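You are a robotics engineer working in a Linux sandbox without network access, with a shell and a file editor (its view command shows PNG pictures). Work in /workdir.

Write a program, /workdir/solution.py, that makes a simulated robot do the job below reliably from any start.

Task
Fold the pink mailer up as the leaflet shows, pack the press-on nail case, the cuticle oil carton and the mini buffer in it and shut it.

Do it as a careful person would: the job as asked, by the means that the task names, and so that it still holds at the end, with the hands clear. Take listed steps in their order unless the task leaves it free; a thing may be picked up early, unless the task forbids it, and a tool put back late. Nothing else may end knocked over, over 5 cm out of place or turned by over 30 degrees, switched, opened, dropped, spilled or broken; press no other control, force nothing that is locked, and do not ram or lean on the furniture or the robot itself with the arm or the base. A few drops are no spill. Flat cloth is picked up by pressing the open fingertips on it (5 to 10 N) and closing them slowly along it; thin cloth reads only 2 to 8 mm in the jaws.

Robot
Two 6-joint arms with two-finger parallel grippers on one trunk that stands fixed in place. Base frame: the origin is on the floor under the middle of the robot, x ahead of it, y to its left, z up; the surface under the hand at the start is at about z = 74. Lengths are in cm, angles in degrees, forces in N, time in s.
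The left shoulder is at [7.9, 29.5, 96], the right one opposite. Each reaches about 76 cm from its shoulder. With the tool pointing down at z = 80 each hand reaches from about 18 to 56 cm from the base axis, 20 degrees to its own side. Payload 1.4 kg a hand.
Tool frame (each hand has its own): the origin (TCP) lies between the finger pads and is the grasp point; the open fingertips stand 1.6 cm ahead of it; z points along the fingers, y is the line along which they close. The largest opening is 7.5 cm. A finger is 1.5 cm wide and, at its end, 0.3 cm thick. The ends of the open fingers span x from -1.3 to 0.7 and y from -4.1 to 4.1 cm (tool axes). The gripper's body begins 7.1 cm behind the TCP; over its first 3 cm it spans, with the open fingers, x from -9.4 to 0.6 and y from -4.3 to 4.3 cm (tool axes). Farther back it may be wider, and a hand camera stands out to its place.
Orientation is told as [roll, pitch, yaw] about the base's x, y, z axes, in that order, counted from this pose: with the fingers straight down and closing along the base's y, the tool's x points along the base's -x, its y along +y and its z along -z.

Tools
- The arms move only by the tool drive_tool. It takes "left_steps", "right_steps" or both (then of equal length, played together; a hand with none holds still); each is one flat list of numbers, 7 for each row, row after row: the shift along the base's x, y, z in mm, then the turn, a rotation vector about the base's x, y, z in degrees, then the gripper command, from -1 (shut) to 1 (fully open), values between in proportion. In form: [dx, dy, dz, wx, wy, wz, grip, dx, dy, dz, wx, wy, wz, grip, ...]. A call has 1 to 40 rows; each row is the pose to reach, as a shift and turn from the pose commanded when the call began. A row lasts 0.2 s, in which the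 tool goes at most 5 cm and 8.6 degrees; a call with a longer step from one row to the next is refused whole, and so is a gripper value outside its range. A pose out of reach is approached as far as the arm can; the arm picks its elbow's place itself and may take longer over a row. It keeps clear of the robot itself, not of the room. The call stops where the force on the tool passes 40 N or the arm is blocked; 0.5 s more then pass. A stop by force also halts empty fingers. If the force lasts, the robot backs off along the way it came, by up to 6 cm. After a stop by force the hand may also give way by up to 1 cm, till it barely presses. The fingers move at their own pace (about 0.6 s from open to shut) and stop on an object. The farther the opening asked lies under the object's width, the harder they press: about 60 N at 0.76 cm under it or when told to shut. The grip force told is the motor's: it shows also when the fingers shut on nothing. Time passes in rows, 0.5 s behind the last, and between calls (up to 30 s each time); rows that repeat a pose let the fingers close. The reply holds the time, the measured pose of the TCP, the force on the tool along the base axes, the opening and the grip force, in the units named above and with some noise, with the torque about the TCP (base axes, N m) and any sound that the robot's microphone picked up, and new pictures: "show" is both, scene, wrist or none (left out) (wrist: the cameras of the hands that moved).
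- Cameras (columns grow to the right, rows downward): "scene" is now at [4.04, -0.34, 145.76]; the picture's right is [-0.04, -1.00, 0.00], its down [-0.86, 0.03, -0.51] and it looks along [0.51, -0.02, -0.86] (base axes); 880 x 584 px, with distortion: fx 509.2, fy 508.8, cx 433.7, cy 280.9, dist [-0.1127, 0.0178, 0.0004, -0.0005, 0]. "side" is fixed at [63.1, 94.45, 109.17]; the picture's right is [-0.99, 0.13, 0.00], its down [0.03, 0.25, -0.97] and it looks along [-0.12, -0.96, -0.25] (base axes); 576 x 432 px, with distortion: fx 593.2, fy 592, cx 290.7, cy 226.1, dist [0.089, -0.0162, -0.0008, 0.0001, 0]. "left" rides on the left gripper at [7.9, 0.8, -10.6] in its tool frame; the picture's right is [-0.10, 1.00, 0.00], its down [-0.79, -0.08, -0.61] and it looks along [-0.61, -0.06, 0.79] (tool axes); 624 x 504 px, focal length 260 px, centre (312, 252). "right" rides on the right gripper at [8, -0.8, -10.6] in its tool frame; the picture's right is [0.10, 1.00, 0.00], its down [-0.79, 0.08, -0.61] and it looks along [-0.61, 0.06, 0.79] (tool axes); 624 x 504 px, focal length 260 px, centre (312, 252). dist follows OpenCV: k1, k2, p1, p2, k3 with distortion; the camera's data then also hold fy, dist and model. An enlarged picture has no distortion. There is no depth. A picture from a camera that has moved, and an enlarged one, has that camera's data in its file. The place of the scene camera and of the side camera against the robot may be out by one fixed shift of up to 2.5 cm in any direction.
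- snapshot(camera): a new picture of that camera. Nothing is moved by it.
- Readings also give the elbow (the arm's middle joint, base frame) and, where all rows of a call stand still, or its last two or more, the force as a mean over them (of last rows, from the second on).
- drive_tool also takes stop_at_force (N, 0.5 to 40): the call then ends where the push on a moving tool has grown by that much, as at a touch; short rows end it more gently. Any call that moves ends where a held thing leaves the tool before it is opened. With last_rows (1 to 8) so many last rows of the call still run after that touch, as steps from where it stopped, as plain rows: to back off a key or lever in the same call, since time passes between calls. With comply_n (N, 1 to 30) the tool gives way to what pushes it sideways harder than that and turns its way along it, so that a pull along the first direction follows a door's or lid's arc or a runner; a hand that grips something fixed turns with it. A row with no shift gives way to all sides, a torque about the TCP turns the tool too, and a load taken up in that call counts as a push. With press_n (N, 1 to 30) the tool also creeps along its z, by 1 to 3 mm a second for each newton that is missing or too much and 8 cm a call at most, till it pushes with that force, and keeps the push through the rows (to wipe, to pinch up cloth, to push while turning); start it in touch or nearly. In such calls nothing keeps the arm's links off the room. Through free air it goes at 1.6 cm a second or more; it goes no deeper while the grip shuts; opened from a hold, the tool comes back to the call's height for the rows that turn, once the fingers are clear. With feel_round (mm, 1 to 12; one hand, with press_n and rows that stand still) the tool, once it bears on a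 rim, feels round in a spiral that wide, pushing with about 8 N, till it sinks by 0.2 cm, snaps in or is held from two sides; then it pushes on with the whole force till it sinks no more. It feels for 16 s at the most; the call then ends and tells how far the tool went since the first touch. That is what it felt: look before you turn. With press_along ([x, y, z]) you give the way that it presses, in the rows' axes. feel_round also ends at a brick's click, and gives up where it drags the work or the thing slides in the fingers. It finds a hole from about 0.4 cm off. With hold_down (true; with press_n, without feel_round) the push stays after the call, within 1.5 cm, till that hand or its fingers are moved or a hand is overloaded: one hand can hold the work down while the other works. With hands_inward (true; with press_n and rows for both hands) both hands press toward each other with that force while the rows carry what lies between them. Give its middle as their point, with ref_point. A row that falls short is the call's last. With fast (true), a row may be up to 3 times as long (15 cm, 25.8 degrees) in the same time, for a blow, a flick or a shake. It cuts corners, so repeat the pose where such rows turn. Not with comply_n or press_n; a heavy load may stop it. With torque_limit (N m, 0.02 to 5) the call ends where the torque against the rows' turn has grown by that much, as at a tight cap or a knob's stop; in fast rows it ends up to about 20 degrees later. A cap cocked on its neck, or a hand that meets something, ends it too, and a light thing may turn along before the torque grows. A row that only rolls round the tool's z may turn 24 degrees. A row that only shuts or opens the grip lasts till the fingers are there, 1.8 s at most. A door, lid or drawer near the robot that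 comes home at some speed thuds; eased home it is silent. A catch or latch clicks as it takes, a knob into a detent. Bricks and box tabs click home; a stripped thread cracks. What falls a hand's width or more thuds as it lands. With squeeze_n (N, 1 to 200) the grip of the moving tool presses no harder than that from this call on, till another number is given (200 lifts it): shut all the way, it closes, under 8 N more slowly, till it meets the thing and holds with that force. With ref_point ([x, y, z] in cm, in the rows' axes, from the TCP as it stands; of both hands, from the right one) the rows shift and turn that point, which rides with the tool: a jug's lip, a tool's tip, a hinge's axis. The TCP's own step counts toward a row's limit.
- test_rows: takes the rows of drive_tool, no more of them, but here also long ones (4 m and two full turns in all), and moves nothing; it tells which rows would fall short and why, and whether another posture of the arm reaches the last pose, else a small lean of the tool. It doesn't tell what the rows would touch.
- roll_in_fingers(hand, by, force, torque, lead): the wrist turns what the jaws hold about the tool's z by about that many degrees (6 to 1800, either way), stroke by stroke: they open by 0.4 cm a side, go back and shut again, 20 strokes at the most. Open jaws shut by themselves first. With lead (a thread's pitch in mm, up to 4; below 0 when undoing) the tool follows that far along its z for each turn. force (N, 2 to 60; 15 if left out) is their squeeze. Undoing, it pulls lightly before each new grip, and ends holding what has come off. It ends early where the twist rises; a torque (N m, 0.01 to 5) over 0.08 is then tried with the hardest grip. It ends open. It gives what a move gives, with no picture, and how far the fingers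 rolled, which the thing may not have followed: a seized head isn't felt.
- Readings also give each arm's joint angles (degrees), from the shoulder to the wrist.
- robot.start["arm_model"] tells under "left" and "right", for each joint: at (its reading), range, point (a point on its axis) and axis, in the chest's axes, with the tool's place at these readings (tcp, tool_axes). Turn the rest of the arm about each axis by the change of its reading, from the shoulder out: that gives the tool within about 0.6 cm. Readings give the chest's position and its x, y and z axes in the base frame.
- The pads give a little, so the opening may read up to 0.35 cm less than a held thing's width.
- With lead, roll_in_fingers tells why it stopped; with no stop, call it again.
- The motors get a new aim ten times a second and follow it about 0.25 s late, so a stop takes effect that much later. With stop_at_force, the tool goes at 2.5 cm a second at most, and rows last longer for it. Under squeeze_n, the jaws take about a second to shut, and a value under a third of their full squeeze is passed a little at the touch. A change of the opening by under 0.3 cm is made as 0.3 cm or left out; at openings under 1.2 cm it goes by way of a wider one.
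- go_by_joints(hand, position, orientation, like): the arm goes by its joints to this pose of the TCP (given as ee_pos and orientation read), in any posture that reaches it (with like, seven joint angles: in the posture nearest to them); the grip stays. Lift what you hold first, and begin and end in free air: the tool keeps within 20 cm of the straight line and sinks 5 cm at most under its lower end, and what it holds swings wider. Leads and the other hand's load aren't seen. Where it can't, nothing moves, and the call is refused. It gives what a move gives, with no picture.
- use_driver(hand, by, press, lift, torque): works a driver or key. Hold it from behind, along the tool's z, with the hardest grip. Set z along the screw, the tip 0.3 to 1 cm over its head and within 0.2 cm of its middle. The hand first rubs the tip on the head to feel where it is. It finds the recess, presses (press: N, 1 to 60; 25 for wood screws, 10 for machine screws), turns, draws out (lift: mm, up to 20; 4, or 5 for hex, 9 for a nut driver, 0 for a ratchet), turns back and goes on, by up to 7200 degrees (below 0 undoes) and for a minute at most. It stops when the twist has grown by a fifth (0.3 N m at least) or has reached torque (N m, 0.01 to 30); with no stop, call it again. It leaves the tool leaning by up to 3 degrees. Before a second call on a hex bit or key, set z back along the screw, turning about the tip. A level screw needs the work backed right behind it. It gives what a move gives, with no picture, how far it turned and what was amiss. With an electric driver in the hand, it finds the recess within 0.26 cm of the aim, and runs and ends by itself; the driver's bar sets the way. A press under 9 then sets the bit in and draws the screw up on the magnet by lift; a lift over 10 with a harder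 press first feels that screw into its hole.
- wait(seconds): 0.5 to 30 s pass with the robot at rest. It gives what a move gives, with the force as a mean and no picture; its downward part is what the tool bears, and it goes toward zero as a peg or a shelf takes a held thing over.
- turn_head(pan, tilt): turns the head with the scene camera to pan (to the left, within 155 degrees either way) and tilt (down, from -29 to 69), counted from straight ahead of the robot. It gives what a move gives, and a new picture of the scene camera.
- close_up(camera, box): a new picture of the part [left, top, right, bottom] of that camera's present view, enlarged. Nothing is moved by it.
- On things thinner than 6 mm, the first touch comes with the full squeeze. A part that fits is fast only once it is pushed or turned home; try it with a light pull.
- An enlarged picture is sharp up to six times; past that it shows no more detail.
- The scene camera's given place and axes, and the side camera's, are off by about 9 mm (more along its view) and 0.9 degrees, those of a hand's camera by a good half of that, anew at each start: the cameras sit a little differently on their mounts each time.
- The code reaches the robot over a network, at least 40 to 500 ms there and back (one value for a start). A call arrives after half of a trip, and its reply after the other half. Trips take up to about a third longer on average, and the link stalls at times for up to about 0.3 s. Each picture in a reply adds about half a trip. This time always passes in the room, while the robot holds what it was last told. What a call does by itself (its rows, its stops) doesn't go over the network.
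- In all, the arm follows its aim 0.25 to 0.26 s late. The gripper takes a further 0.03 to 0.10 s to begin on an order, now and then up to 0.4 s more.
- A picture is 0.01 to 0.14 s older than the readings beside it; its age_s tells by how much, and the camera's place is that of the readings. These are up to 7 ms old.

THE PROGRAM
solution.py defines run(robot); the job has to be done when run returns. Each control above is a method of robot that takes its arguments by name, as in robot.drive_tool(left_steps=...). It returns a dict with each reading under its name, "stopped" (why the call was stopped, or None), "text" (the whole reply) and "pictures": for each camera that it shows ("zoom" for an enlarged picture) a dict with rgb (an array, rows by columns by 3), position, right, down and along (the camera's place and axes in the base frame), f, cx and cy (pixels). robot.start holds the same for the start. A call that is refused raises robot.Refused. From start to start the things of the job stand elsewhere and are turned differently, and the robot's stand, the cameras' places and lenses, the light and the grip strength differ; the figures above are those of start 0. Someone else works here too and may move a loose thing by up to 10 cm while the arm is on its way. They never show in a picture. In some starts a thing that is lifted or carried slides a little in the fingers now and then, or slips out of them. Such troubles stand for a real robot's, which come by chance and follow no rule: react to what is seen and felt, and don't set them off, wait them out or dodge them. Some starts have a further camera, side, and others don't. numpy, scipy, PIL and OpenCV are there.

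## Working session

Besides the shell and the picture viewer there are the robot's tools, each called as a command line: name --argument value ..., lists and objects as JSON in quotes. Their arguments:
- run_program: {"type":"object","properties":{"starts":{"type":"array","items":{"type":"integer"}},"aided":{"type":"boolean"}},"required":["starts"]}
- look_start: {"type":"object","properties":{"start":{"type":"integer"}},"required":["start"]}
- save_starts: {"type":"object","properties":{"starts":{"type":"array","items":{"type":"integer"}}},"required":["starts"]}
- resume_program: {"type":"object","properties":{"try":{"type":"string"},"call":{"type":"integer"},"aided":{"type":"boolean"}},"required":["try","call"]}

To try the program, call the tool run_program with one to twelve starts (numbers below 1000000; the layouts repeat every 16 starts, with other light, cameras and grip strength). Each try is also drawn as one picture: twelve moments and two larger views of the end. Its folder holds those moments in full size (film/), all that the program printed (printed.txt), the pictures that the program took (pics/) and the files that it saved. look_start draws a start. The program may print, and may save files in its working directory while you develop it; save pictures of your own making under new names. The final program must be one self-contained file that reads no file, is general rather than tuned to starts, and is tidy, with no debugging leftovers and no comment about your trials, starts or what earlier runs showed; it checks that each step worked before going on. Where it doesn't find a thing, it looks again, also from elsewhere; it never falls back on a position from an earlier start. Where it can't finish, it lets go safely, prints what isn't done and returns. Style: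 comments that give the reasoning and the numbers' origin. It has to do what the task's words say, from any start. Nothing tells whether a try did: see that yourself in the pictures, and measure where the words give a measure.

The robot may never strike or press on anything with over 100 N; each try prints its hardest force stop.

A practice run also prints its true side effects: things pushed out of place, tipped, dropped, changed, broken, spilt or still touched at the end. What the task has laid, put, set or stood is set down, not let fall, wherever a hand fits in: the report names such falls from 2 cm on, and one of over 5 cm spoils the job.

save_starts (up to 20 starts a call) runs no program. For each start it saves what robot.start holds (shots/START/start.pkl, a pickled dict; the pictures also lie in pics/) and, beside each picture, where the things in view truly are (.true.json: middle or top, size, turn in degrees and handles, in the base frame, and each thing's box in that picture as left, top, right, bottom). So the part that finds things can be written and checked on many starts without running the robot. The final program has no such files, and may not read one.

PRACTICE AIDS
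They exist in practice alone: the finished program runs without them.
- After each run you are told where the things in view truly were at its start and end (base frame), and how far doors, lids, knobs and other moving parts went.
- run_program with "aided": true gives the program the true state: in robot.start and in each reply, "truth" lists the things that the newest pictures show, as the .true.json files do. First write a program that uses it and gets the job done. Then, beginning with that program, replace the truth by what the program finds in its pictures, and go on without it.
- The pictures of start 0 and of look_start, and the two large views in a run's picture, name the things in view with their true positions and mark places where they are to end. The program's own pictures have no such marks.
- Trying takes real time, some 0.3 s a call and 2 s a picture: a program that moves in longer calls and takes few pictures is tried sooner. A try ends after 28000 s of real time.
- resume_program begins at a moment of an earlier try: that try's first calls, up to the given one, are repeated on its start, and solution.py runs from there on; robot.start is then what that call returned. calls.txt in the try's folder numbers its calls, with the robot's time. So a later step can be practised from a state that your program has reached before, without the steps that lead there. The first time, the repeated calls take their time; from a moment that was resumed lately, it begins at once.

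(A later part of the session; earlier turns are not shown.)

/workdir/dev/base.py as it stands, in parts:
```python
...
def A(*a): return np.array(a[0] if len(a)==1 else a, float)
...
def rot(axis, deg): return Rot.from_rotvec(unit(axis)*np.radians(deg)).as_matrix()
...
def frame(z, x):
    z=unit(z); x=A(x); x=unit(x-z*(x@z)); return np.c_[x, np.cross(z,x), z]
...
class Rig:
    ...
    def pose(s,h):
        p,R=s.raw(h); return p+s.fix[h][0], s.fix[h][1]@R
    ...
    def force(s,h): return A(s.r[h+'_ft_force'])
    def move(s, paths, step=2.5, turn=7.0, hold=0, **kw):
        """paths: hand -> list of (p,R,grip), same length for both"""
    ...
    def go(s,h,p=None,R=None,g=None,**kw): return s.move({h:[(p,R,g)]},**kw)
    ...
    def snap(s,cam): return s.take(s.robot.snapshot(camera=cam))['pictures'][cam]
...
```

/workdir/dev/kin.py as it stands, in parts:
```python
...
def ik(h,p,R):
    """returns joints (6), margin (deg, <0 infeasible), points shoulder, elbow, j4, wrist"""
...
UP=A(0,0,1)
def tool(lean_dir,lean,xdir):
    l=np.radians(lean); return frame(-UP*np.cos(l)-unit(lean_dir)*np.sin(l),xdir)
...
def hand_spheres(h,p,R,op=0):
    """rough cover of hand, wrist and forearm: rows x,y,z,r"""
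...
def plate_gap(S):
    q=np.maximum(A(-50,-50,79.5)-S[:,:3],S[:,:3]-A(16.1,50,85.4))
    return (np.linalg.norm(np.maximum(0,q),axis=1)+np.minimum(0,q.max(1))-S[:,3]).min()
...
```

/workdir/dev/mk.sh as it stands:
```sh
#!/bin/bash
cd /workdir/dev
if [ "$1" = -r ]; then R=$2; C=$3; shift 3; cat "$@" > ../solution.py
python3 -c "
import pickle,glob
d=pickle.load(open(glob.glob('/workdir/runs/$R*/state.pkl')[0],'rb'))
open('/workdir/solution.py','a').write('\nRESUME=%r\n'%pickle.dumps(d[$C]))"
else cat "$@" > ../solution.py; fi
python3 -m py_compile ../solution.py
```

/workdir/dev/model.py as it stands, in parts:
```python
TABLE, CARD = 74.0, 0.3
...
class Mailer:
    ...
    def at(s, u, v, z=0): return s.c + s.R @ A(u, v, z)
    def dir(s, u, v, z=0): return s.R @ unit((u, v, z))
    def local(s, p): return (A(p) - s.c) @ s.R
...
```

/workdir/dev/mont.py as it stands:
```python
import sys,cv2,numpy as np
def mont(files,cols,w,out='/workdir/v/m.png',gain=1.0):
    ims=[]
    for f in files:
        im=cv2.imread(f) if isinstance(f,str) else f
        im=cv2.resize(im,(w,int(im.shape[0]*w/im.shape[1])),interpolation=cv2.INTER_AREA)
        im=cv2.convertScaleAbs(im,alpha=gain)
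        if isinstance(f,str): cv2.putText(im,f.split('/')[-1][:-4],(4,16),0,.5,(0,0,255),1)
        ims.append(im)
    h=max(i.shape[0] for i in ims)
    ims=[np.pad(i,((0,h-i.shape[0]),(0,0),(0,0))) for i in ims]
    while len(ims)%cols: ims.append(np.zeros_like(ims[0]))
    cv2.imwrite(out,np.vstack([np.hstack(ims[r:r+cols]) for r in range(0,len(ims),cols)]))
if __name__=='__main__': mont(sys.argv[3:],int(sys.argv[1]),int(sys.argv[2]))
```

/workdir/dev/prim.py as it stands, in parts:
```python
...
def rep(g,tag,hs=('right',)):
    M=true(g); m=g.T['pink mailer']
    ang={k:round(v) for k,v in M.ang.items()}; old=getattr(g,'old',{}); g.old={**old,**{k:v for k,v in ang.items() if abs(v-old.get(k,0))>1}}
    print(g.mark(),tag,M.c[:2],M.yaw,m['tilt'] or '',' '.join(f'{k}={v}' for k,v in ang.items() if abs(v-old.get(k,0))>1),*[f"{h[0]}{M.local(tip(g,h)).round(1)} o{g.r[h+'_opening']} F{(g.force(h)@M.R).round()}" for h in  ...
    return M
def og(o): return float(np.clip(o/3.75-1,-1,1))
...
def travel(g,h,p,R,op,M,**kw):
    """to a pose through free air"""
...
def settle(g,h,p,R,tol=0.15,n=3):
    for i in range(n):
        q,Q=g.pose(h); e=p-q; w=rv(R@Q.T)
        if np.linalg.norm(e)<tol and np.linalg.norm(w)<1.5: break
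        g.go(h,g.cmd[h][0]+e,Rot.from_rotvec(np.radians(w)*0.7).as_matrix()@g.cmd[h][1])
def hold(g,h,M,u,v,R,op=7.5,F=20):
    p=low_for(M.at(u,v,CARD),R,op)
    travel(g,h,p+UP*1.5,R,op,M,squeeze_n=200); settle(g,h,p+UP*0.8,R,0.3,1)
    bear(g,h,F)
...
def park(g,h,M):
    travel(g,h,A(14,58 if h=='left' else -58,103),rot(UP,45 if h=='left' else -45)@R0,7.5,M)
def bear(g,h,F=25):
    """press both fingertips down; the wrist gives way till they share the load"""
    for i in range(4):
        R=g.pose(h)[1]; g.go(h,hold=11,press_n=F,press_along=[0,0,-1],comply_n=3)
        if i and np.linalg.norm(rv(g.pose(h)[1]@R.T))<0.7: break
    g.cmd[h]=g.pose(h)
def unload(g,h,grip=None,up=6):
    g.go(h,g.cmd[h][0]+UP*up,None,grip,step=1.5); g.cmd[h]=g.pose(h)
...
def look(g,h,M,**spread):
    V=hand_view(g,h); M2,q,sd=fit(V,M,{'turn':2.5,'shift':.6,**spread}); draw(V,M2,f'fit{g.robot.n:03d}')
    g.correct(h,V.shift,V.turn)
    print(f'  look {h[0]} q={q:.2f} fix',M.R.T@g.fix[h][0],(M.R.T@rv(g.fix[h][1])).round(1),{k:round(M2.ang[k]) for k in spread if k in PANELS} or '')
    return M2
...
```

View /workdir/start0/pics/000_scene.png

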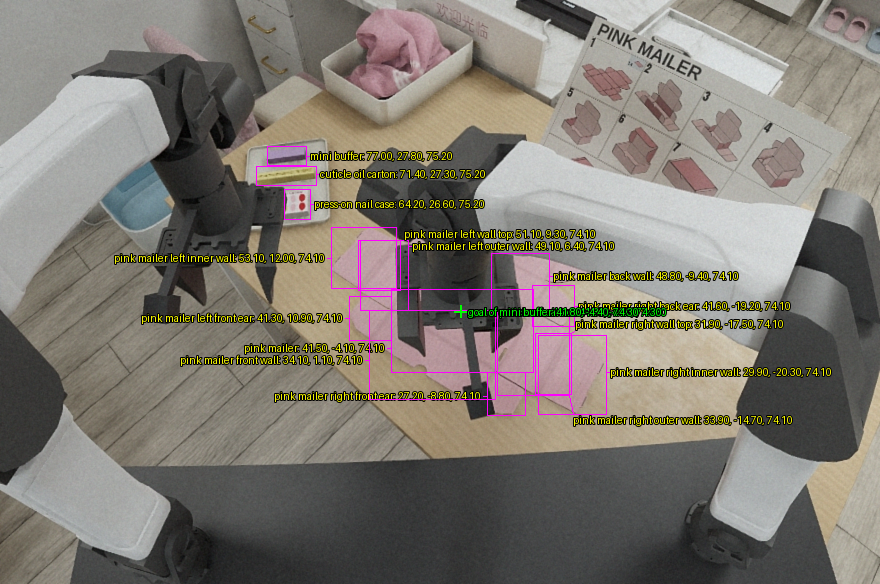

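```bash
cd /workdir; ls runs | tail -20; ls v; cat runs/033_start13/printed.txt | tail -30; ls runs/033_start13 runs/033_start13/pics; cat shots/13/pics/000_scene.true.json | head -c 3000
```

```text
020_start11
020_start12
020_start13
020_start14
020_start15
020_start8
020_start9
021_start12
022_start12
023_start12
024_start12
025_start12
026_start12
027_start12
028_start12
029_start12
030_start13
031_start13
032_start13
033_start13
all0.png
all1.png
leaf.png
m.png
rect.png
23 start [ 34.6 -12.1] -148.0  
  look r q=0.90 fix [-0.32 -0.58  0.25] [-2.3 -1.2  2.3] 
  look r q=0.90 fix [-0.39 -0.6   0.32] [-3.3 -1.1  2.4] 
  look r q=0.88 fix [-0.29 -0.53  0.69] [-3.6 -1.   2.1] 
  gap 0.31 z [np.float64(74.36), np.float64(74.65)]
37 rolled [7.07, 6.95, 21, 6.43, 16, 6.36, 11] [ 34.5 -12.2] -148.0  wingR=12
   >> right hand out of reach, approached as far as the arm can: row 6 (row 6: joint 4 at its end (1 is at the shoulder); short by 0.8 cm and 0.0 degrees)
   >> right hand out of reach, approached as far as the arm can: row 1 (row 1: joint 4 at its end (1 is at the shoulder); short by 1.8 cm and 0.0 degrees)
39 lifted [ 34.5 -12.2] -148.0  
  look r q=0.29 fix [-0.1   0.62  0.9 ] [-0.9 -3.7  1.2] 
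   >> right hand out of reach, approached as far as the arm can: row 2 (row 2: the arm would meet the robot's body; short by 0.9 cm and 1.0 degrees)
  look r q=0.20 fix [-0.05  1.4   0.37] [-1.1 -2.9  2.3] 
   >> right hand out of reach, approached as far as the arm can: row 1 (row 1: the arm would meet the robot's body; short by 0.0 cm and 0.0 degrees)
   >> right hand out of reach, approached as far as the arm can: row 1 (row 1: the arm would meet the robot's body; short by 0.0 cm and 0.0 degrees)
  look r q=0.24 fix [0.02 1.48 0.35] [-1.3 -2.5  2.4] 
  gap -0.06 z [np.float64(74.53), np.float64(74.82)]
53 rolled [7.14, 6.22, 7, 6.22, 5, 6.22, 6] [ 34.6 -12.1] -148.0  
57 lifted [ 34.6 -12. ] -148.0  
  look l q=0.01 fix [-0.14 -0.18 -0.66] [-0.2 -1.4  3.9] 
  look l q=0.69 fix [-0.12 -0.11 -0.43] [-0.5 -1.5  4.1] 
  look l q=0.69 fix [ 0.04 -0.02  0.  ] [-0.1 -1.7  4.1] 
  gap 0.16 z [np.float64(74.08), np.float64(74.34)]
73 rolled [7.02, 6.36, 18, 6.19, 18, 6.18, 14] [ 37.  -14.7] -150.0  innerL=2
78 lifted [ 34.7 -13.7] -143.0  
runs/033_start13:
calls.txt
film
film.png
fit025.jpg
fit029.jpg
fit033.jpg
fit041.jpg
fit045.jpg
fit049.jpg
fit060.jpg
fit064.jpg
fit069.jpg
pics
printed.txt
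solution.py
state.pkl

runs/033_start13/pics:
027_scene.json
027_scene.png
028_scene.json
028_scene.png
031_right.json
031_right.png
035_right.json
035_right.png
040_right.json
040_right.png
041_right.json
041_right.png
043_right.json
043_right.png
044_right.json
044_right.png
045_right.json
045_right.png
048_scene.json
048_scene.png
051_right.json
051_right.png
055_right.json
055_right.png
060_right.json
060_right.png
061_right.json
061_right.png
062_right.json
062_right.png
063_right.json
063_right.png
065_right.json
065_right.png
070_scene.json
070_scene.png
074_left.json
074_left.png
078_left.json
078_left.png
085_left.json
085_left.png
086_left.json
086_left.png
087_left.json
087_left.png
089_left.json
089_left.png
090_left.json
090_left.png
097_scene.json
097_scene.png
{"time_s": 0.0, "things": [{"name": "pink mailer", "centre": [34.6, -12.1, 74.1], "size": [19.6, 11.8, 0.3], "yaw": -148.0, "tilt": 0, "foot_top_z": [74.0, 74.3], "box": [435, 269, 567, 403]}, {"name": "press-on nail case", "centre": [62.6, 8.4, 75.2], "size": [8.5, 5.2, 1.6], "yaw": -180.0, "tilt": 0, "foot_top_z": [74.4, 76.0], "box": [361, 174, 390, 214]}, {"name": "pink mailer inside", "top": [34.9, -12.4, 74.3], "size": [15.2, 9.1], "yaw": -148.0}, {"name": "cuticle oil carton", "centre": [62.6, 15.6, 75.2], "size": [11.0, 1.8, 1.7], "yaw": -180.0, "tilt": 0, "foot_top_z": [74.4, 76.1], "box": [330, 169, 345, 221]}, {"name": "mini buffer", "centre": [62.6, 21.2, 75.2], "size": [7.5, 2.4, 1.6], "yaw": -180.0, "tilt": 0, "foot_top_z": [74.4, 76.0], "box": [299, 178, 317, 214]}, {"name": "pink mailer front wall", "centre": [29.8, -4.5, 74.1], "moves": "turns", "axis": [0.85, 0.53, 0.0], "pivot": [31.5, -7.1, 74.1], "now": 0.0, "shut_open": [90.0, 0.0], "box": [404, 305, 507, 424]}, {"name": "pink mailer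 right outer wall", "centre": [23.6, -19.0, 74.1], "moves": "turns", "axis": [-0.53, 0.85, 0.0], "pivot": [26.3, -17.4, 74.1], "now": -0.0, "shut_open": [90.0, 0.0], "box": [508, 359, 596, 434]}, {"name": "pink mailer back wall", "centre": [39.5, -19.8, 74.1], "moves": "turns", "axis": [-0.85, -0.53, 0.0], "pivot": [37.8, -17.1, 74.1], "now": -0.0, "shut_open": [90.0, 0.0], "box": [502, 253, 595, 358]}, {"name": "pink mailer right front ear", "centre": [19.6, -11.0, 74.1], "handles": [[18.1, -12.5, 74.1]], "moves": "turns", "axis": [-0.53, 0.85, 0.0], "pivot": [21.8, -9.5, 74.1], "now": -0.0, "shut_open": [90.0, 0.0], "box": [474, 401, 526, 435]}, {"name": "pink mailer right wall top", "centre": [20.7, -20.9, 74.1], "moves": "turns", "axis": [-0.53, 0.85, 0.0], "pivot": [21.0, -20.7, 74.1], "now": 0.0, "shut_open": [90.0, 0.0], "box": [540, 393, 595, 432]}, {"name": "pink mailer left front ear", "centre": [40.1, 1.9, 74.1], "handles": [[42.1, 2.7, 74.1]], "moves": "turns", "axis": [0.53, -0.85, 0.0], "pivot": [37.8, 0.7, 74.1], "now": -0.0, "shut_open": [90.0, 0.0], "box": [396, 284, 435, 325]}, {"name": "pink mailer right back ear", "centre": [29.2, -26.1, 74.1], "handles": [[27.2, -26.9, 74.1]], "moves": "turns", "axis": [-0.53, 0.85, 0.0], "pivot": [31.5, -24.9, 74.1], "now": 0.0, "shut_open": [90.0, 0.0], "box": [567, 337, 610, 384]}, {"name": "pink mailer right inner wall", "centre": [17.8, -22.7, 74.1], "handles": [[15.8, -24.0, 74.1]], "moves": "turns", "axis": [-0.53, 0.85, 0.0], "pivot": [20.4, -21.1, 74.1], "now": 0.0, "shut_open": [90.0, 0.0], "box": [548, 396, 621, 432]}, {"name": "pink mailer left outer wall", "centre": [45.6, -5.2, 74.1], "moves": "turns", "axis": [0.53, -0.85, 0.0], "pivot": [43.0, -6.9, 74.1], "now": -0.0, "shut_open": [90.0, 0.0], "box":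 [413, 243, 491, 304]}, {"name": "pink mailer left back ear", "centre": [49.7, -13.2, 74.1], "handles": [[51.2, -11.8, 74.1]], "moves": "turns", "axis": [0.53, -0.85, 0.0], "pivot
```

View /workdir/v/leaf.png

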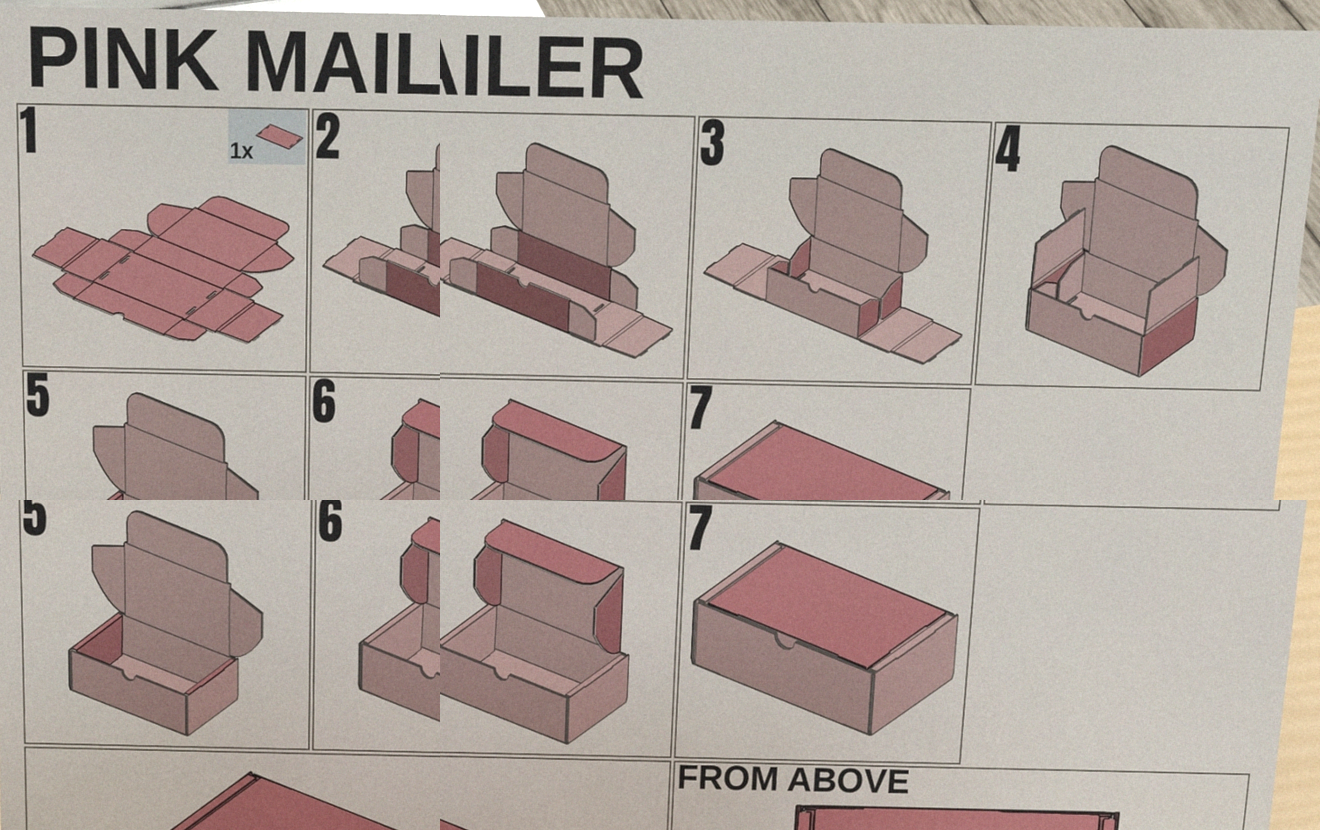

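```bash
cd /workdir; python3 dev/mont.py 3 520 runs/033_start13/fit033.jpg runs/033_start13/pics/043_right.png runs/033_start13/pics/045_right.png runs/033_start13/fit049.jpg runs/033_start13/fit069.jpg runs/033_start13/pics/090_left.png
```

```text
(no output)
```

View /workdir/v/m.png

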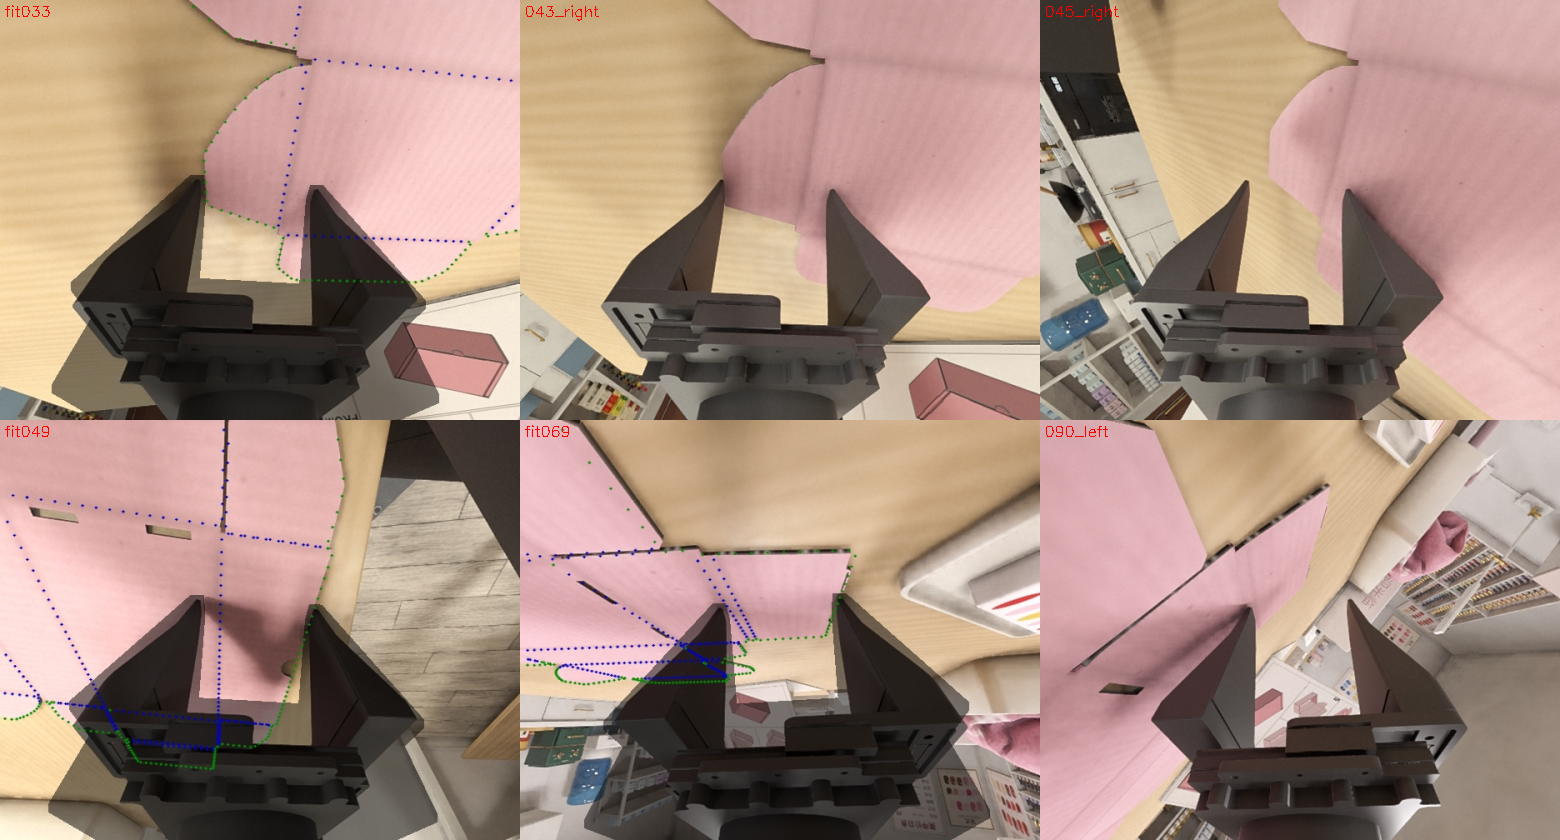

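```bash
cd /workdir/dev
cat > fl.py <<'E'
def fitness(h,path):
    """how far the worst pose of the path is from joint limits (8 deg = 1), the robot's body and the table (cm)"""
    worst=9
    for p,R,op in path:
        m=ik(h,p,R)[1]/8
        if m<0: return m-1
        S=hand_spheres(h,p,R,op)[4:]; worst=min(worst,m,plate_gap(S),(S[:,2]-S[:,3]).min()-TABLE+1)
    return worst
def flick_paths(edge,out,deg):
    ax=np.cross(out,UP)
    for lean in (0,10,-10,20,-20,30,-30,40,-40,50,-50):
        for s in (1,-1):
            R=tool(ax,lean,ax*s); k=np.sign(R[:,1]@out); R=rot(ax,-2.3)@R
            p=edge+out*0.4-R@A(0,k*3.75,1.6)+UP*0.6*abs(R[2,0]); c=p+R@A(0,-k*3.75,1.6)
            yield abs(lean),[(p+UP*5,R,7.5),(p,R,7.5)]+[(c+rot(ax,a)@(p-c),rot(ax,a)@R,7.5) for a in (deg/2,deg)]
def flick(g,h,M,edge,out,deg=42,sq=14,F=28,step=8.4,sink=0.8,fast=False):
    sc,lean,path=max(((min(fitness(h,P),1.5)-l/60,l,P) for l,P in flick_paths(edge,out,deg)),key=lambda t:t[0])
    if sc+lean/60<0: print('infeasible',h,M.local(edge),sc); return
    p,R,_=path[1]; s=np.sign(R[:,1]@out); ax=np.cross(out,UP)
    travel(g,h,p+UP*5,R,7.5,M,squeeze_n=200); look(g,h,M)
    g.go(h,p+UP*1.3,R); settle(g,h,p+UP*0.8,R,0.15,2); look(g,h,M); settle(g,h,p+UP*0.6,R,0.15,1)
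    bear(g,h,F); p,R=g.pose(h); got=(p+R@A(0,s*3.75,1.6)-edge)@out
    g.go(h,None,None,og(7.5-max(got,0)-0.6),squeeze_n=sq,hold=3); log=[lean,round(got,2),g.r[h+'_opening']]
    p0,Ra=g.cmd[h]; c=p0+Ra@A(0,-s*(g.r[h+'_opening']/2+.15),1.6)
    n=int(np.ceil(deg/step))
    g.move({h:[(c+rot(ax,a)@(p0-c)-UP*sink*a/deg,rot(ax,a)@Ra,og(log[-1]-2.5)) for a in np.linspace(0,deg,n+1)[1:]]},turn=25,step=15,fast=fast,show='scene'); log+=[g.r[h+'_opening'],round(g.force(h)[2])]
    rep(g,f'rolled {A(log)}',())
    g.move({h:[(None,None,1),(None,None,1),(g.cmd[h][0]+UP*6,None,1)]},step=2); g.cmd[h]=g.pose(h)
    g.go(h,g.cmd[h][0]+UP*3-g.cmd[h][1][:,2]*2,rot(ax,-deg*.6)@g.cmd[h][1],show='scene')
    return rep(g,'   rest',())
E
cat > e5.py <<'E'
def run(robot):
    g=Rig(robot); M=rep(g,'start',())
    park(g,'left',M); g.snap('scene'); M=rep(g,'parked',())
    for h,name,u,v,o in (('right','wing',14,19,(1,0)),('right','flap',22.85,0,(1,0)),('right','front',4.5,-12.2,(0,-1)),('left','flap',-22.85,0,(-1,0))):
        print(name)
        if h=='left': park(g,'right',M)
        M=flick(g,h,M,M.at(u,v),M.dir(*o)) or M
    park(g,h,M); g.snap('scene'); rep(g,'end',())
E
sed -i "s/^    print(f'  look {h\[0\]} q={q:.2f} fix'/    if q<0.5 or spread: print(f'  look {h[0]} q={q:.2f} fix'/" prim.py
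./mk.sh base.py kin.py model.py see.py prim.py fl.py e5.py
```

```text
(no output)
```

run_program --starts '[12]' --aided true

```text
start 12: the program ran to its end; ended at 150 s after 61 calls; force stops 0; side effects: none; picture: runs/034_start12/film.png
truly, at the start (base frame, cm): pink mailer middle [37.9, -7.5, 74.1], turned -111.0 degrees; press-on nail case middle [72.3, 16.5, 75.2], turned -54.0 degrees; pink mailer inside top [38.2, -7.6, 74.3], turned -111.0 degrees; cuticle oil carton middle [66.5, 12.3, 75.2], turned -54.0 degrees; mini buffer middle [61.9, 9.1, 75.2], turned -54.0 degrees; pink mailer front wall middle [29.5, -4.2, 74.1], turned to 0.0 degrees (shut 90.0, open 0.0); pink mailer right front ear middle [25.2, -15.5, 74.1], turned to -0.0 degrees (shut 90.0, open 0.0); pink mailer right outer wall middle [33.2, -19.6, 74.1], turned to -0.0 degrees (shut 90.0, open 0.0); pink mailer right wall top middle [31.9, -22.8, 74.1], turned to 0.0 degrees (shut 90.0, open 0.0); pink mailer left front ear middle [33.9, 7.1, 74.1], turned to -0.0 degrees (shut 90.0, open 0.0); pink mailer left inner wall middle [45.1, 11.1, 74.1], turned to 0.0 degrees (shut 90.0, open 0.0); pink mailer back wall middle [46.3, -10.7, 74.1], turned to -0.0 degrees (shut 90.0, open 0.0); pink mailer left wall top middle [43.8, 7.9, 74.1], turned to 0.0 degrees (shut 90.0, open 0.0); pink mailer right back ear middle [41.8, -22.0, 74.1], turned to 0.0 degrees (shut 90.0, open 0.0); pink mailer right inner wall middle [30.7, -26.0, 74.1], turned to 0.0 degrees (shut 90.0, open 0.0); pink mailer left outer wall middle [42.6, 4.7, 74.1], turned to -0.0 degrees (shut 90.0, open 0.0)
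truly, at the end (base frame, cm): pink mailer middle [36.5, -4.5, 74.2], turned -118.0 degrees; press-on nail case middle [72.3, 16.5, 75.2], turned -54.0 degrees; pink mailer inside top [36.9, -4.7, 74.3], turned -118.0 degrees; cuticle oil carton middle [66.5, 12.3, 75.2], turned -54.0 degrees; mini buffer middle [61.9, 9.1, 75.2], turned -54.0 degrees
truly, parts that move: pink mailer front wall turns from 90 (shut) to 0 (open) degrees: 0 at the start, -0.3 to 0.1 on the way, 0.1 at the end; pink mailer right front ear turns from 90 (shut) to 0 (open) degrees: -0 at the start, -0 to 0.1 on the way, 0.1 at the end; pink mailer right outer wall turns from 90 (shut) to 0 (open) degrees: -0 at the start, -0 to -0 on the way, -0 at the end; pink mailer right wall top turns from 90 (shut) to 0 (open) degrees: 0 at the start, 0 to 14.4 on the way, 0 at the end; pink mailer left front ear turns from 90 (shut) to 0 (open) degrees: -0 at the start, -0 to 0.1 on the way, 0.1 at the end; pink mailer left inner wall turns from 90 (shut) to 0 (open) degrees: 0 at the start, -0.6 to 0 on the way, -0.6 at the end; pink mailer back wall turns from 90 (shut) to 0 (open) degrees: -0 at the start, -0 to -0 on the way, -0 at the end; pink mailer left wall top turns from 90 (shut) to 0 (open) degrees: 0 at the start, 0 to 0.9 on the way, 0.9 at the end
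0 start [37.9 -7.5] -111.0  
2 parked [37.9 -7.5] -111.0  
wing
15 rolled [30.    0.58  6.47  4.59 14.  ] [40.1 -6.4] -114.0  
17    rest [37.2 -6. ] -119.0  
flap
  look r q=0.23 fix [-0.13  0.26  0.17] [ 1.4  0.2 -1.1] 
29 rolled [ 0.   -0.03  7.39  6.57 17.  ] [37.8 -5.6] -118.0  topR=14 innerR=34
   >> right hand out of reach, approached as far as the arm can: row 1 (row 1: the arm can't take that pose from this posture; short by 0.0 cm and 3.0 degrees)
31    rest [37.7 -5.5] -119.0  topR=0 innerR=10
front
  look r q=0.30 fix [0.5  0.07 0.11] [ 1.9  0.7 -1.4] 
  look r q=0.27 fix [0.52 0.24 0.13] [ 1.9  0.8 -1.3] 
43 rolled [ 0.   -0.19  7.26  4.88 17.  ] [36.9 -4.9] -120.0  
45    rest [35.9 -4.3] -121.0  
flap
  look l q=0.20 fix [-1.09 -0.69 -0.37] [-3.5  2.4 -2.1] 
57 rolled [ 0.    0.23  7.06  4.79 22.  ] [36.4 -4. ] -121.0  
59    rest [36.5 -4.5] -118.0  
61 end [36.5 -4.5] -118.0
```

```bash
cd /workdir; ls runs/034_start12/*.jpg; python3 dev/mont.py 4 480 runs/034_start12/fit*.jpg
```

```text
runs/034_start12/fit004.jpg
runs/034_start12/fit008.jpg
runs/034_start12/fit019.jpg
runs/034_start12/fit023.jpg
runs/034_start12/fit033.jpg
runs/034_start12/fit037.jpg
runs/034_start12/fit048.jpg
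runs/034_start12/fit052.jpg
```

View /workdir/v/m.png

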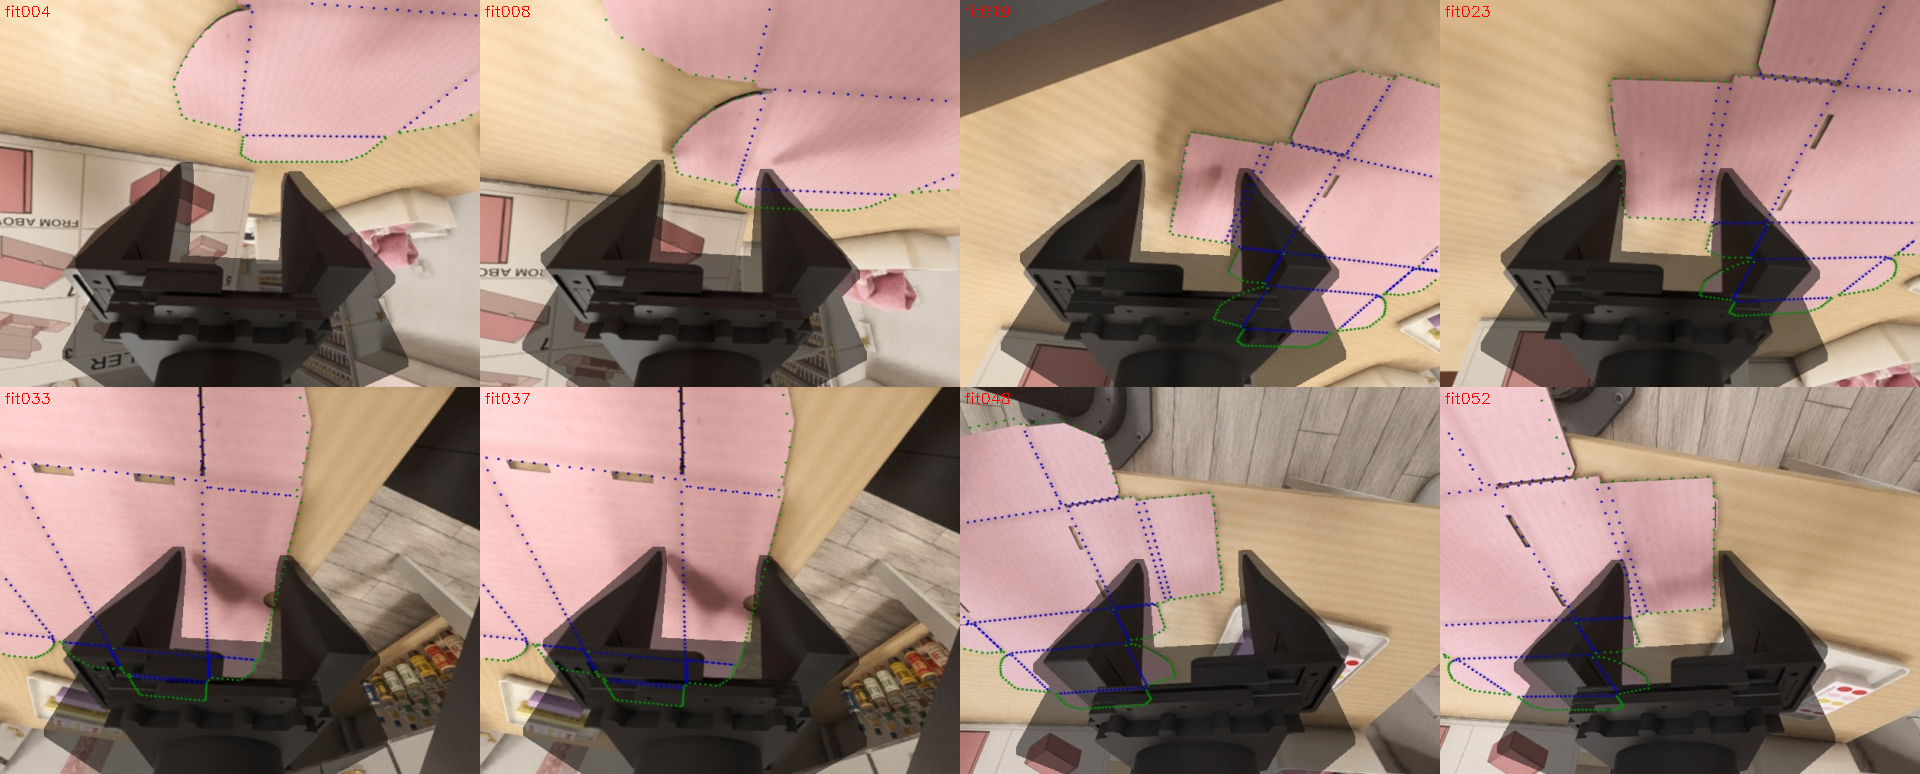

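```bash
cd /workdir/dev; cat > e6.py <<'E'
def flip2(g,h,M,edge,out,L,R,op,push=3.0,deg=60,dt=10):
    """one fingertip (the outer one if open) on the table pushes the edge and rises"""
    s=np.sign(R[:,1]@out); ax=np.cross(out,UP)
    loc=A(0,s*op/2,1.6) if op>1 else A(0,-s*0.3,1.6)
    p=edge+out*1.0-R@loc+UP*0.6*abs(R[2,0])
    travel(g,h,p+UP*4,R,op,M,squeeze_n=200); look(g,h,M)
    g.go(h,p+UP*1.3,R); settle(g,h,p+UP*0.8,R,0.2,1)
    g.go(h,hold=7,press_n=6,press_along=[0,0,-1]); g.cmd[h]=g.pose(h); rep(g,'  down',(h,))
    g.go(h,g.cmd[h][0]-out*(1+push),step=1.0); rep(g,'  pushed',('left','right'))
    p0,Ra=g.cmd[h]; r=L-push
    g.move({h:[(p0+out*r*(np.cos(a)-1)+UP*(r*np.sin(a)+min(a*3,0.9)),Ra) for a in np.radians(np.arange(dt,deg+1,dt))]},show='scene'); rep(g,'  up',('left','right'))
    g.go(h,g.cmd[h][0]+out*4+UP*3); g.go(h,g.cmd[h][0]+UP*5,show='scene')
    return rep(g,'  rest',())
def run(robot):
    g=Rig(robot); g.snap('scene'); M=rep(g,'start',())
    h='right'; R=frame(-UP,-M.v)
    hold(g,h,M,0,0,R,F=12); rep(g,'held',(h,))
    g.go(h,g.cmd[h][0]+A(2,-8,0),step=1,show='scene'); rep(g,'dragged',(h,))
    g.go(h,None,rot(UP,-20)@g.cmd[h][1],turn=3,show='scene'); rep(g,'turned',(h,))
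    unload(g,h); g.snap('scene'); M=rep(g,'free',(h,))
    travel(g,h,M.at(22,0,10),R,7.5,M)
    hold(g,'left',M,-3,0,tool(-M.v,15,-M.v),F=30); g.snap('scene'); M=rep(g,'held',('left',))
    M=flip2(g,h,M,M.at(22.85,0),M.u,6.3,tool(M.u,4,-M.v),7.5)
E
./mk.sh -r 034 2 base.py kin.py model.py see.py prim.py fl.py e6.py
```

```text
(no output)
```

resume_program --try "034_start12" --call 2 --aided true

```text
start 12: the program ran to its end; ended at 69 s after 27 calls; force stops 0; side effects: nail mailer is still touched; picture: runs/035_start12/film.png
truly, at the start (base frame, cm): pink mailer middle [37.9, -7.5, 74.1], turned -111.0 degrees; press-on nail case middle [72.3, 16.5, 75.2], turned -54.0 degrees; pink mailer inside top [38.2, -7.6, 74.3], turned -111.0 degrees; cuticle oil carton middle [66.5, 12.3, 75.2], turned -54.0 degrees; mini buffer middle [61.9, 9.1, 75.2], turned -54.0 degrees; pink mailer front wall middle [29.5, -4.2, 74.1], turned to 0.0 degrees (shut 90.0, open 0.0); pink mailer right front ear middle [25.2, -15.5, 74.1], turned to -0.0 degrees (shut 90.0, open 0.0); pink mailer right outer wall middle [33.2, -19.6, 74.1], turned to -0.0 degrees (shut 90.0, open 0.0); pink mailer right wall top middle [31.9, -22.8, 74.1], turned to 0.0 degrees (shut 90.0, open 0.0); pink mailer left front ear middle [33.9, 7.1, 74.1], turned to -0.0 degrees (shut 90.0, open 0.0); pink mailer left inner wall middle [45.1, 11.1, 74.1], turned to 0.0 degrees (shut 90.0, open 0.0); pink mailer back wall middle [46.3, -10.7, 74.1], turned to -0.0 degrees (shut 90.0, open 0.0); pink mailer left wall top middle [43.8, 7.9, 74.1], turned to 0.0 degrees (shut 90.0, open 0.0); pink mailer right back ear middle [41.8, -22.0, 74.1], turned to 0.0 degrees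 (shut 90.0, open 0.0); pink mailer right inner wall middle [30.7, -26.0, 74.1], turned to 0.0 degrees (shut 90.0, open 0.0); pink mailer left outer wall middle [42.6, 4.7, 74.1], turned to -0.0 degrees (shut 90.0, open 0.0)
truly, at the end (base frame, cm): pink mailer middle [38.7, -11.5, 74.1], turned -109.0 degrees; press-on nail case middle [72.3, 16.5, 75.2], turned -54.0 degrees; pink mailer inside top [39.1, -11.6, 74.3], turned -109.0 degrees; cuticle oil carton middle [66.5, 12.3, 75.2], turned -54.0 degrees; mini buffer middle [61.9, 9.1, 75.2], turned -54.0 degrees; pink mailer left outer wall middle [43.0, 0.8, 74.2], turned to 0.0 degrees (shut 90.0, open 0.0); pink mailer front wall middle [30.2, -8.5, 74.2], turned to 0.0 degrees (shut 90.0, open 0.0); pink mailer left front ear middle [34.3, 2.9, 74.2], turned to 0.0 degrees (shut 90.0, open 0.0); pink mailer back wall middle [47.3, -14.5, 74.1], turned to -0.0 degrees (shut 90.0, open 0.0); pink mailer left wall top middle [44.1, 4.1, 74.2], turned to -0.0 degrees (shut 90.0, open 0.0); pink mailer right inner wall middle [32.2, -30.3, 74.2], turned to 0.0 degrees (shut 90.0, open 0.0); pink mailer right wall top middle [33.3, -27.1, 74.2], turned to 0.3 degrees (shut 90.0, open 0.0); pink mailer left back ear middle [51.1, -3.0, 74.2], turned to 0.0 degrees (shut 90.0, open 0.0); pink mailer right outer wall middle [34.5, -23.8, 74.1], turned to -0.0 degrees (shut 90.0, open 0.0); pink mailer left inner wall middle [45.3, 7.3, 74.2], turned to -0.0 degrees (shut 90.0, open 0.0); pink mailer right front ear middle [26.3, -20.0, 74.2], turned to 0.0 degrees (shut 90.0, open 0.0)
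truly, parts that move: pink mailer front wall turns from 90 (shut) to 0 (open) degrees: 0 at the start, 0 to 0 on the way, 0 at the end; pink mailer right front ear turns from 90 (shut) to 0 (open) degrees: -0 at the start, -0 to -0 on the way, 0 at the end; pink mailer right outer wall turns from 90 (shut) to 0 (open) degrees: -0 at the start, -0 to -0 on the way, -0 at the end; pink mailer right wall top turns from 90 (shut) to 0 (open) degrees: 0 at the start, 0 to 0.3 on the way, 0.3 at the end; pink mailer left front ear turns from 90 (shut) to 0 (open) degrees: -0 at the start, -0 to -0 on the way, 0 at the end; pink mailer left inner wall turns from 90 (shut) to 0 (open) degrees: 0 at the start, 0 to 0 on the way, -0 at the end; pink mailer back wall turns from 90 (shut) to 0 (open) degrees: -0 at the start, -0 to -0 on the way, -0 at the end; pink mailer left wall top turns from 90 (shut) to 0 (open) degrees: 0 at the start, 0 to 0 on the way, -0 at the end
3 start [37.9 -7.5] -111.0  
8 held [37.9 -7.5] -111.0   r[-0.5  0.2  0.3] o7.49 F[ 6. -4. 14.]
9 dragged [ 38.8 -10.3] -110.0   r[0.2 1.  0.6] o7.42 F[-10.  -3.  16.]
10 turned [ 38.9 -10.8] -110.0   r[0.3 2.2 0.5] o7.46 F[-8.  1. 14.]
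12 free [ 38.7 -11.5] -109.0   r[3.5 2.3 2.1] o7.49 F[-3.  2. -2.]
20 held [ 38.7 -11.5] -109.0   l[-2.8  0.1  0.4] o7.42 F[-3. -3. 30.]
25   down [ 38.7 -11.5] -109.0   r[20.1  0.3  0.2] o7.49 F[ 2. -0. 11.]
26   pushed [ 38.7 -11.5] -109.0   l[-2.8  0.1  0.4] o7.46 F[-2. -2. 29.] r[19.6  0.3  0.5] o7.39 F[13. -2. 16.]
27   up [ 38.7 -11.5] -109.0   l[-2.8  0.1  0.4] o7.46 F[-4. -2. 31.] r[14.9 -0.7  1.7] o7.49 F[ 1.  0. -5.]
29   rest [ 38.7 -11.5] -109.0
```

```bash
cd /workdir/dev
cat > e6.py <<'E'
def flip2(g,h,M,edge,out,L,R,op,push=3.5,deg=60,dt=10):
    """one fingertip (the outer one if open) on the table pushes the edge and rises"""
    s=np.sign(R[:,1]@out); ax=np.cross(out,UP)
    loc=A(0,s*op/2,1.6) if op>1 else A(0,-s*0.3,1.6)
    def say(tag):
        p,Q=g.pose(h); q=p+Q@loc-edge
        rep(g,f'  {tag} gap {q@out:.2f} z {q[2]:.2f} lean {np.degrees(np.arcsin(-Q[:,2]@out)):.1f} F {g.force(h)@out:.0f} {g.force(h)[2]:.0f}',())
    p=edge+out*1.0-R@loc+UP*0.6*abs(R[2,0])
    travel(g,h,p+UP*4,R,op,M,squeeze_n=200); look(g,h,M)
    g.go(h,p+UP*1.3,R); settle(g,h,p+UP*0.8,R,0.2,1)
    g.go(h,hold=7,press_n=4,press_along=[0,0,-1]); g.cmd[h]=g.pose(h); say('down')
    g.go(h,g.cmd[h][0]-out*(1+push),step=0.5,hold=2,press_n=4,press_along=[0,0,-1],show='scene'); say('pushed')
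    p0,Ra=g.cmd[h]; r=L-push*.7
    g.move({h:[(p0+out*r*(np.cos(a)-1)+UP*(r*np.sin(a)+min(a*3,0.9)),Ra) for a in np.radians(np.arange(dt,deg+1,dt))]},show='scene'); say('up')
    g.go(h,g.cmd[h][0]+out*4+UP*3); g.go(h,g.cmd[h][0]+UP*5,show='scene')
    return rep(g,'  rest',())
def run(robot):
    g=Rig(robot); g.snap('scene'); M=rep(g,'start',()); h='right'
    M=flip2(g,h,M,M.at(22.85,0),M.u,6.3,tool(M.u,15,-M.v),7.5)
    M=flip2(g,h,M,M.at(14.95,8.3),M.u,5.45,tool(M.u,15,-M.v),7.5)
    M=flip2(g,h,M,M.at(14.95,-8.3),M.u,5.45,tool(M.u,15,-M.v),7.5)
E
./mk.sh -r 035 20 base.py kin.py model.py see.py prim.py fl.py e6.py
```

```text
(no output)
```

resume_program --try "035_start12" --call 20 --aided true

```text
start 12: the program ran to its end; ended at 106 s after 28 calls; force stops 0; side effects: nail mailer is still touched; picture: runs/036_start12/film.png
truly, at the start (base frame, cm): pink mailer middle [37.9, -7.5, 74.1], turned -111.0 degrees; press-on nail case middle [72.3, 16.5, 75.2], turned -54.0 degrees; pink mailer inside top [38.2, -7.6, 74.3], turned -111.0 degrees; cuticle oil carton middle [66.5, 12.3, 75.2], turned -54.0 degrees; mini buffer middle [61.9, 9.1, 75.2], turned -54.0 degrees; pink mailer front wall middle [29.5, -4.2, 74.1], turned to 0.0 degrees (shut 90.0, open 0.0); pink mailer right front ear middle [25.2, -15.5, 74.1], turned to -0.0 degrees (shut 90.0, open 0.0); pink mailer right outer wall middle [33.2, -19.6, 74.1], turned to -0.0 degrees (shut 90.0, open 0.0); pink mailer right wall top middle [31.9, -22.8, 74.1], turned to 0.0 degrees (shut 90.0, open 0.0); pink mailer left front ear middle [33.9, 7.1, 74.1], turned to -0.0 degrees (shut 90.0, open 0.0); pink mailer left inner wall middle [45.1, 11.1, 74.1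], turned to 0.0 degrees (shut 90.0, open 0.0); pink mailer back wall middle [46.3, -10.7, 74.1], turned to -0.0 degrees (shut 90.0, open 0.0); pink mailer left wall top middle [43.8, 7.9, 74.1], turned to 0.0 degrees (shut 90.0, open 0.0); pink mailer right back ear middle [41.8, -22.0, 74.1], turned to 0.0 degrees (shut 90.0, open 0.0); pink mailer right inner wall middle [30.7, -26.0, 74.1], turned to 0.0 degrees (shut 90.0, open 0.0); pink mailer left outer wall middle [42.6, 4.7, 74.1], turned to -0.0 degrees (shut 90.0, open 0.0)
truly, at the end (base frame, cm): pink mailer middle [38.8, -11.5, 74.1], turned -109.0 degrees; press-on nail case middle [72.3, 16.5, 75.2], turned -54.0 degrees; pink mailer inside top [39.1, -11.6, 74.3], turned -109.0 degrees; cuticle oil carton middle [66.5, 12.3, 75.2], turned -54.0 degrees; mini buffer middle [61.9, 9.1, 75.2], turned -54.0 degrees; pink mailer left outer wall middle [43.0, 0.8, 74.2], turned to 0.0 degrees (shut 90.0, open 0.0); pink mailer front wall middle [30.2, -8.5, 74.1], turned to 0.0 degrees (shut 90.0, open 0.0); pink mailer left front ear middle [34.3, 2.9, 74.2], turned to 0.0 degrees (shut 90.0, open 0.0); pink mailer back wall middle [47.3, -14.5, 74.1], turned to -0.0 degrees (shut 90.0, open 0.0); pink mailer left wall top middle [44.2, 4.1, 74.2], turned to -0.0 degrees (shut 90.0, open 0.0); pink mailer left back ear middle [51.2, -3.0, 74.2], turned to 0.0 degrees (shut 90.0, open 0.0); pink mailer right front ear middle [26.4, -19.9, 74.8], turned to 14.9 degrees (shut 90.0, open 0.0); pink mailer left inner wall middle [45.3, 7.3, 74.2], turned to -0.0 degrees (shut 90.0, open 0.0); pink mailer right outer wall middle [34.5, -23.8, 74.2], turned to 0.4 degrees (shut 90.0, open 0.0); pink mailer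 right wall top middle [33.4, -27.1, 74.2], turned to -0.5 degrees (shut 90.0, open 0.0); pink mailer right inner wall middle [32.2, -30.3, 74.2], turned to -0.4 degrees (shut 90.0, open 0.0)
truly, parts that move: pink mailer front wall turns from 90 (shut) to 0 (open) degrees: 0 at the start, 0 to 0 on the way, 0 at the end; pink mailer right front ear turns from 90 (shut) to 0 (open) degrees: -0 at the start, -0 to 23.5 on the way, 14.9 at the end; pink mailer right outer wall turns from 90 (shut) to 0 (open) degrees: -0 at the start, -0 to 0.4 on the way, 0.4 at the end; pink mailer right wall top turns from 90 (shut) to 0 (open) degrees: 0 at the start, -0.5 to 12 on the way, -0.5 at the end; pink mailer left front ear turns from 90 (shut) to 0 (open) degrees: -0 at the start, -0 to -0 on the way, 0 at the end; pink mailer left inner wall turns from 90 (shut) to 0 (open) degrees: 0 at the start, 0 to 0 on the way, -0 at the end; pink mailer back wall turns from 90 (shut) to 0 (open) degrees: -0 at the start, -0 to -0 on the way, -0 at the end; pink mailer left wall top turns from 90 (shut) to 0 (open) degrees: 0 at the start, 0 to 0 on the way, -0 at the end
21 start [ 38.7 -11.5] -109.0  
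  look r q=0.05 fix [0.01 0.13 0.14] [ 0.7  0.5 -0.9] 
26   down gap 1.22 z 0.07 lean 14.9 F 1 8 [ 38.7 -11.5] -109.0  
27   pushed gap -0.32 z 0.03 lean 8.9 F 11 8 [ 38.7 -11.5] -109.0  
28   up gap -0.95 z 2.78 lean 6.0 F 12 -1 [ 38.7 -11.5] -109.0  topR=12 innerR=13
30   rest [ 38.7 -11.5] -109.0  topR=0 innerR=0
  look r q=0.05 fix [ 0.13 -0.18  0.34] [ 1.6 -0.1 -0.9] 
35   down gap 0.94 z 0.27 lean 14.8 F 4 8 [ 38.7 -11.5] -109.0  
36   pushed gap -0.23 z 0.29 lean 9.8 F 10 7 [ 38.7 -11.5] -109.0  
37   up gap -0.40 z 1.40 lean 7.1 F 12 -0 [ 38.7 -11.5] -109.0  bearR=11
39   rest [ 38.7 -11.5] -109.0  bearR=5
  look r q=0.23 fix [0.02 0.12 0.38] [ 1.4 -0.3 -1.5] 
44   down gap 0.80 z 0.37 lean 15.9 F 1 9 [ 38.8 -11.5] -109.0  
45   pushed gap -0.21 z 0.38 lean 8.6 F 12 8 [ 38.8 -11.5] -109.0  
46   up gap -0.67 z 2.63 lean 6.1 F 10 -2 [ 38.8 -11.5] -109.0  fearR=24
48   rest [ 38.8 -11.5] -109.0  fearR=15
```

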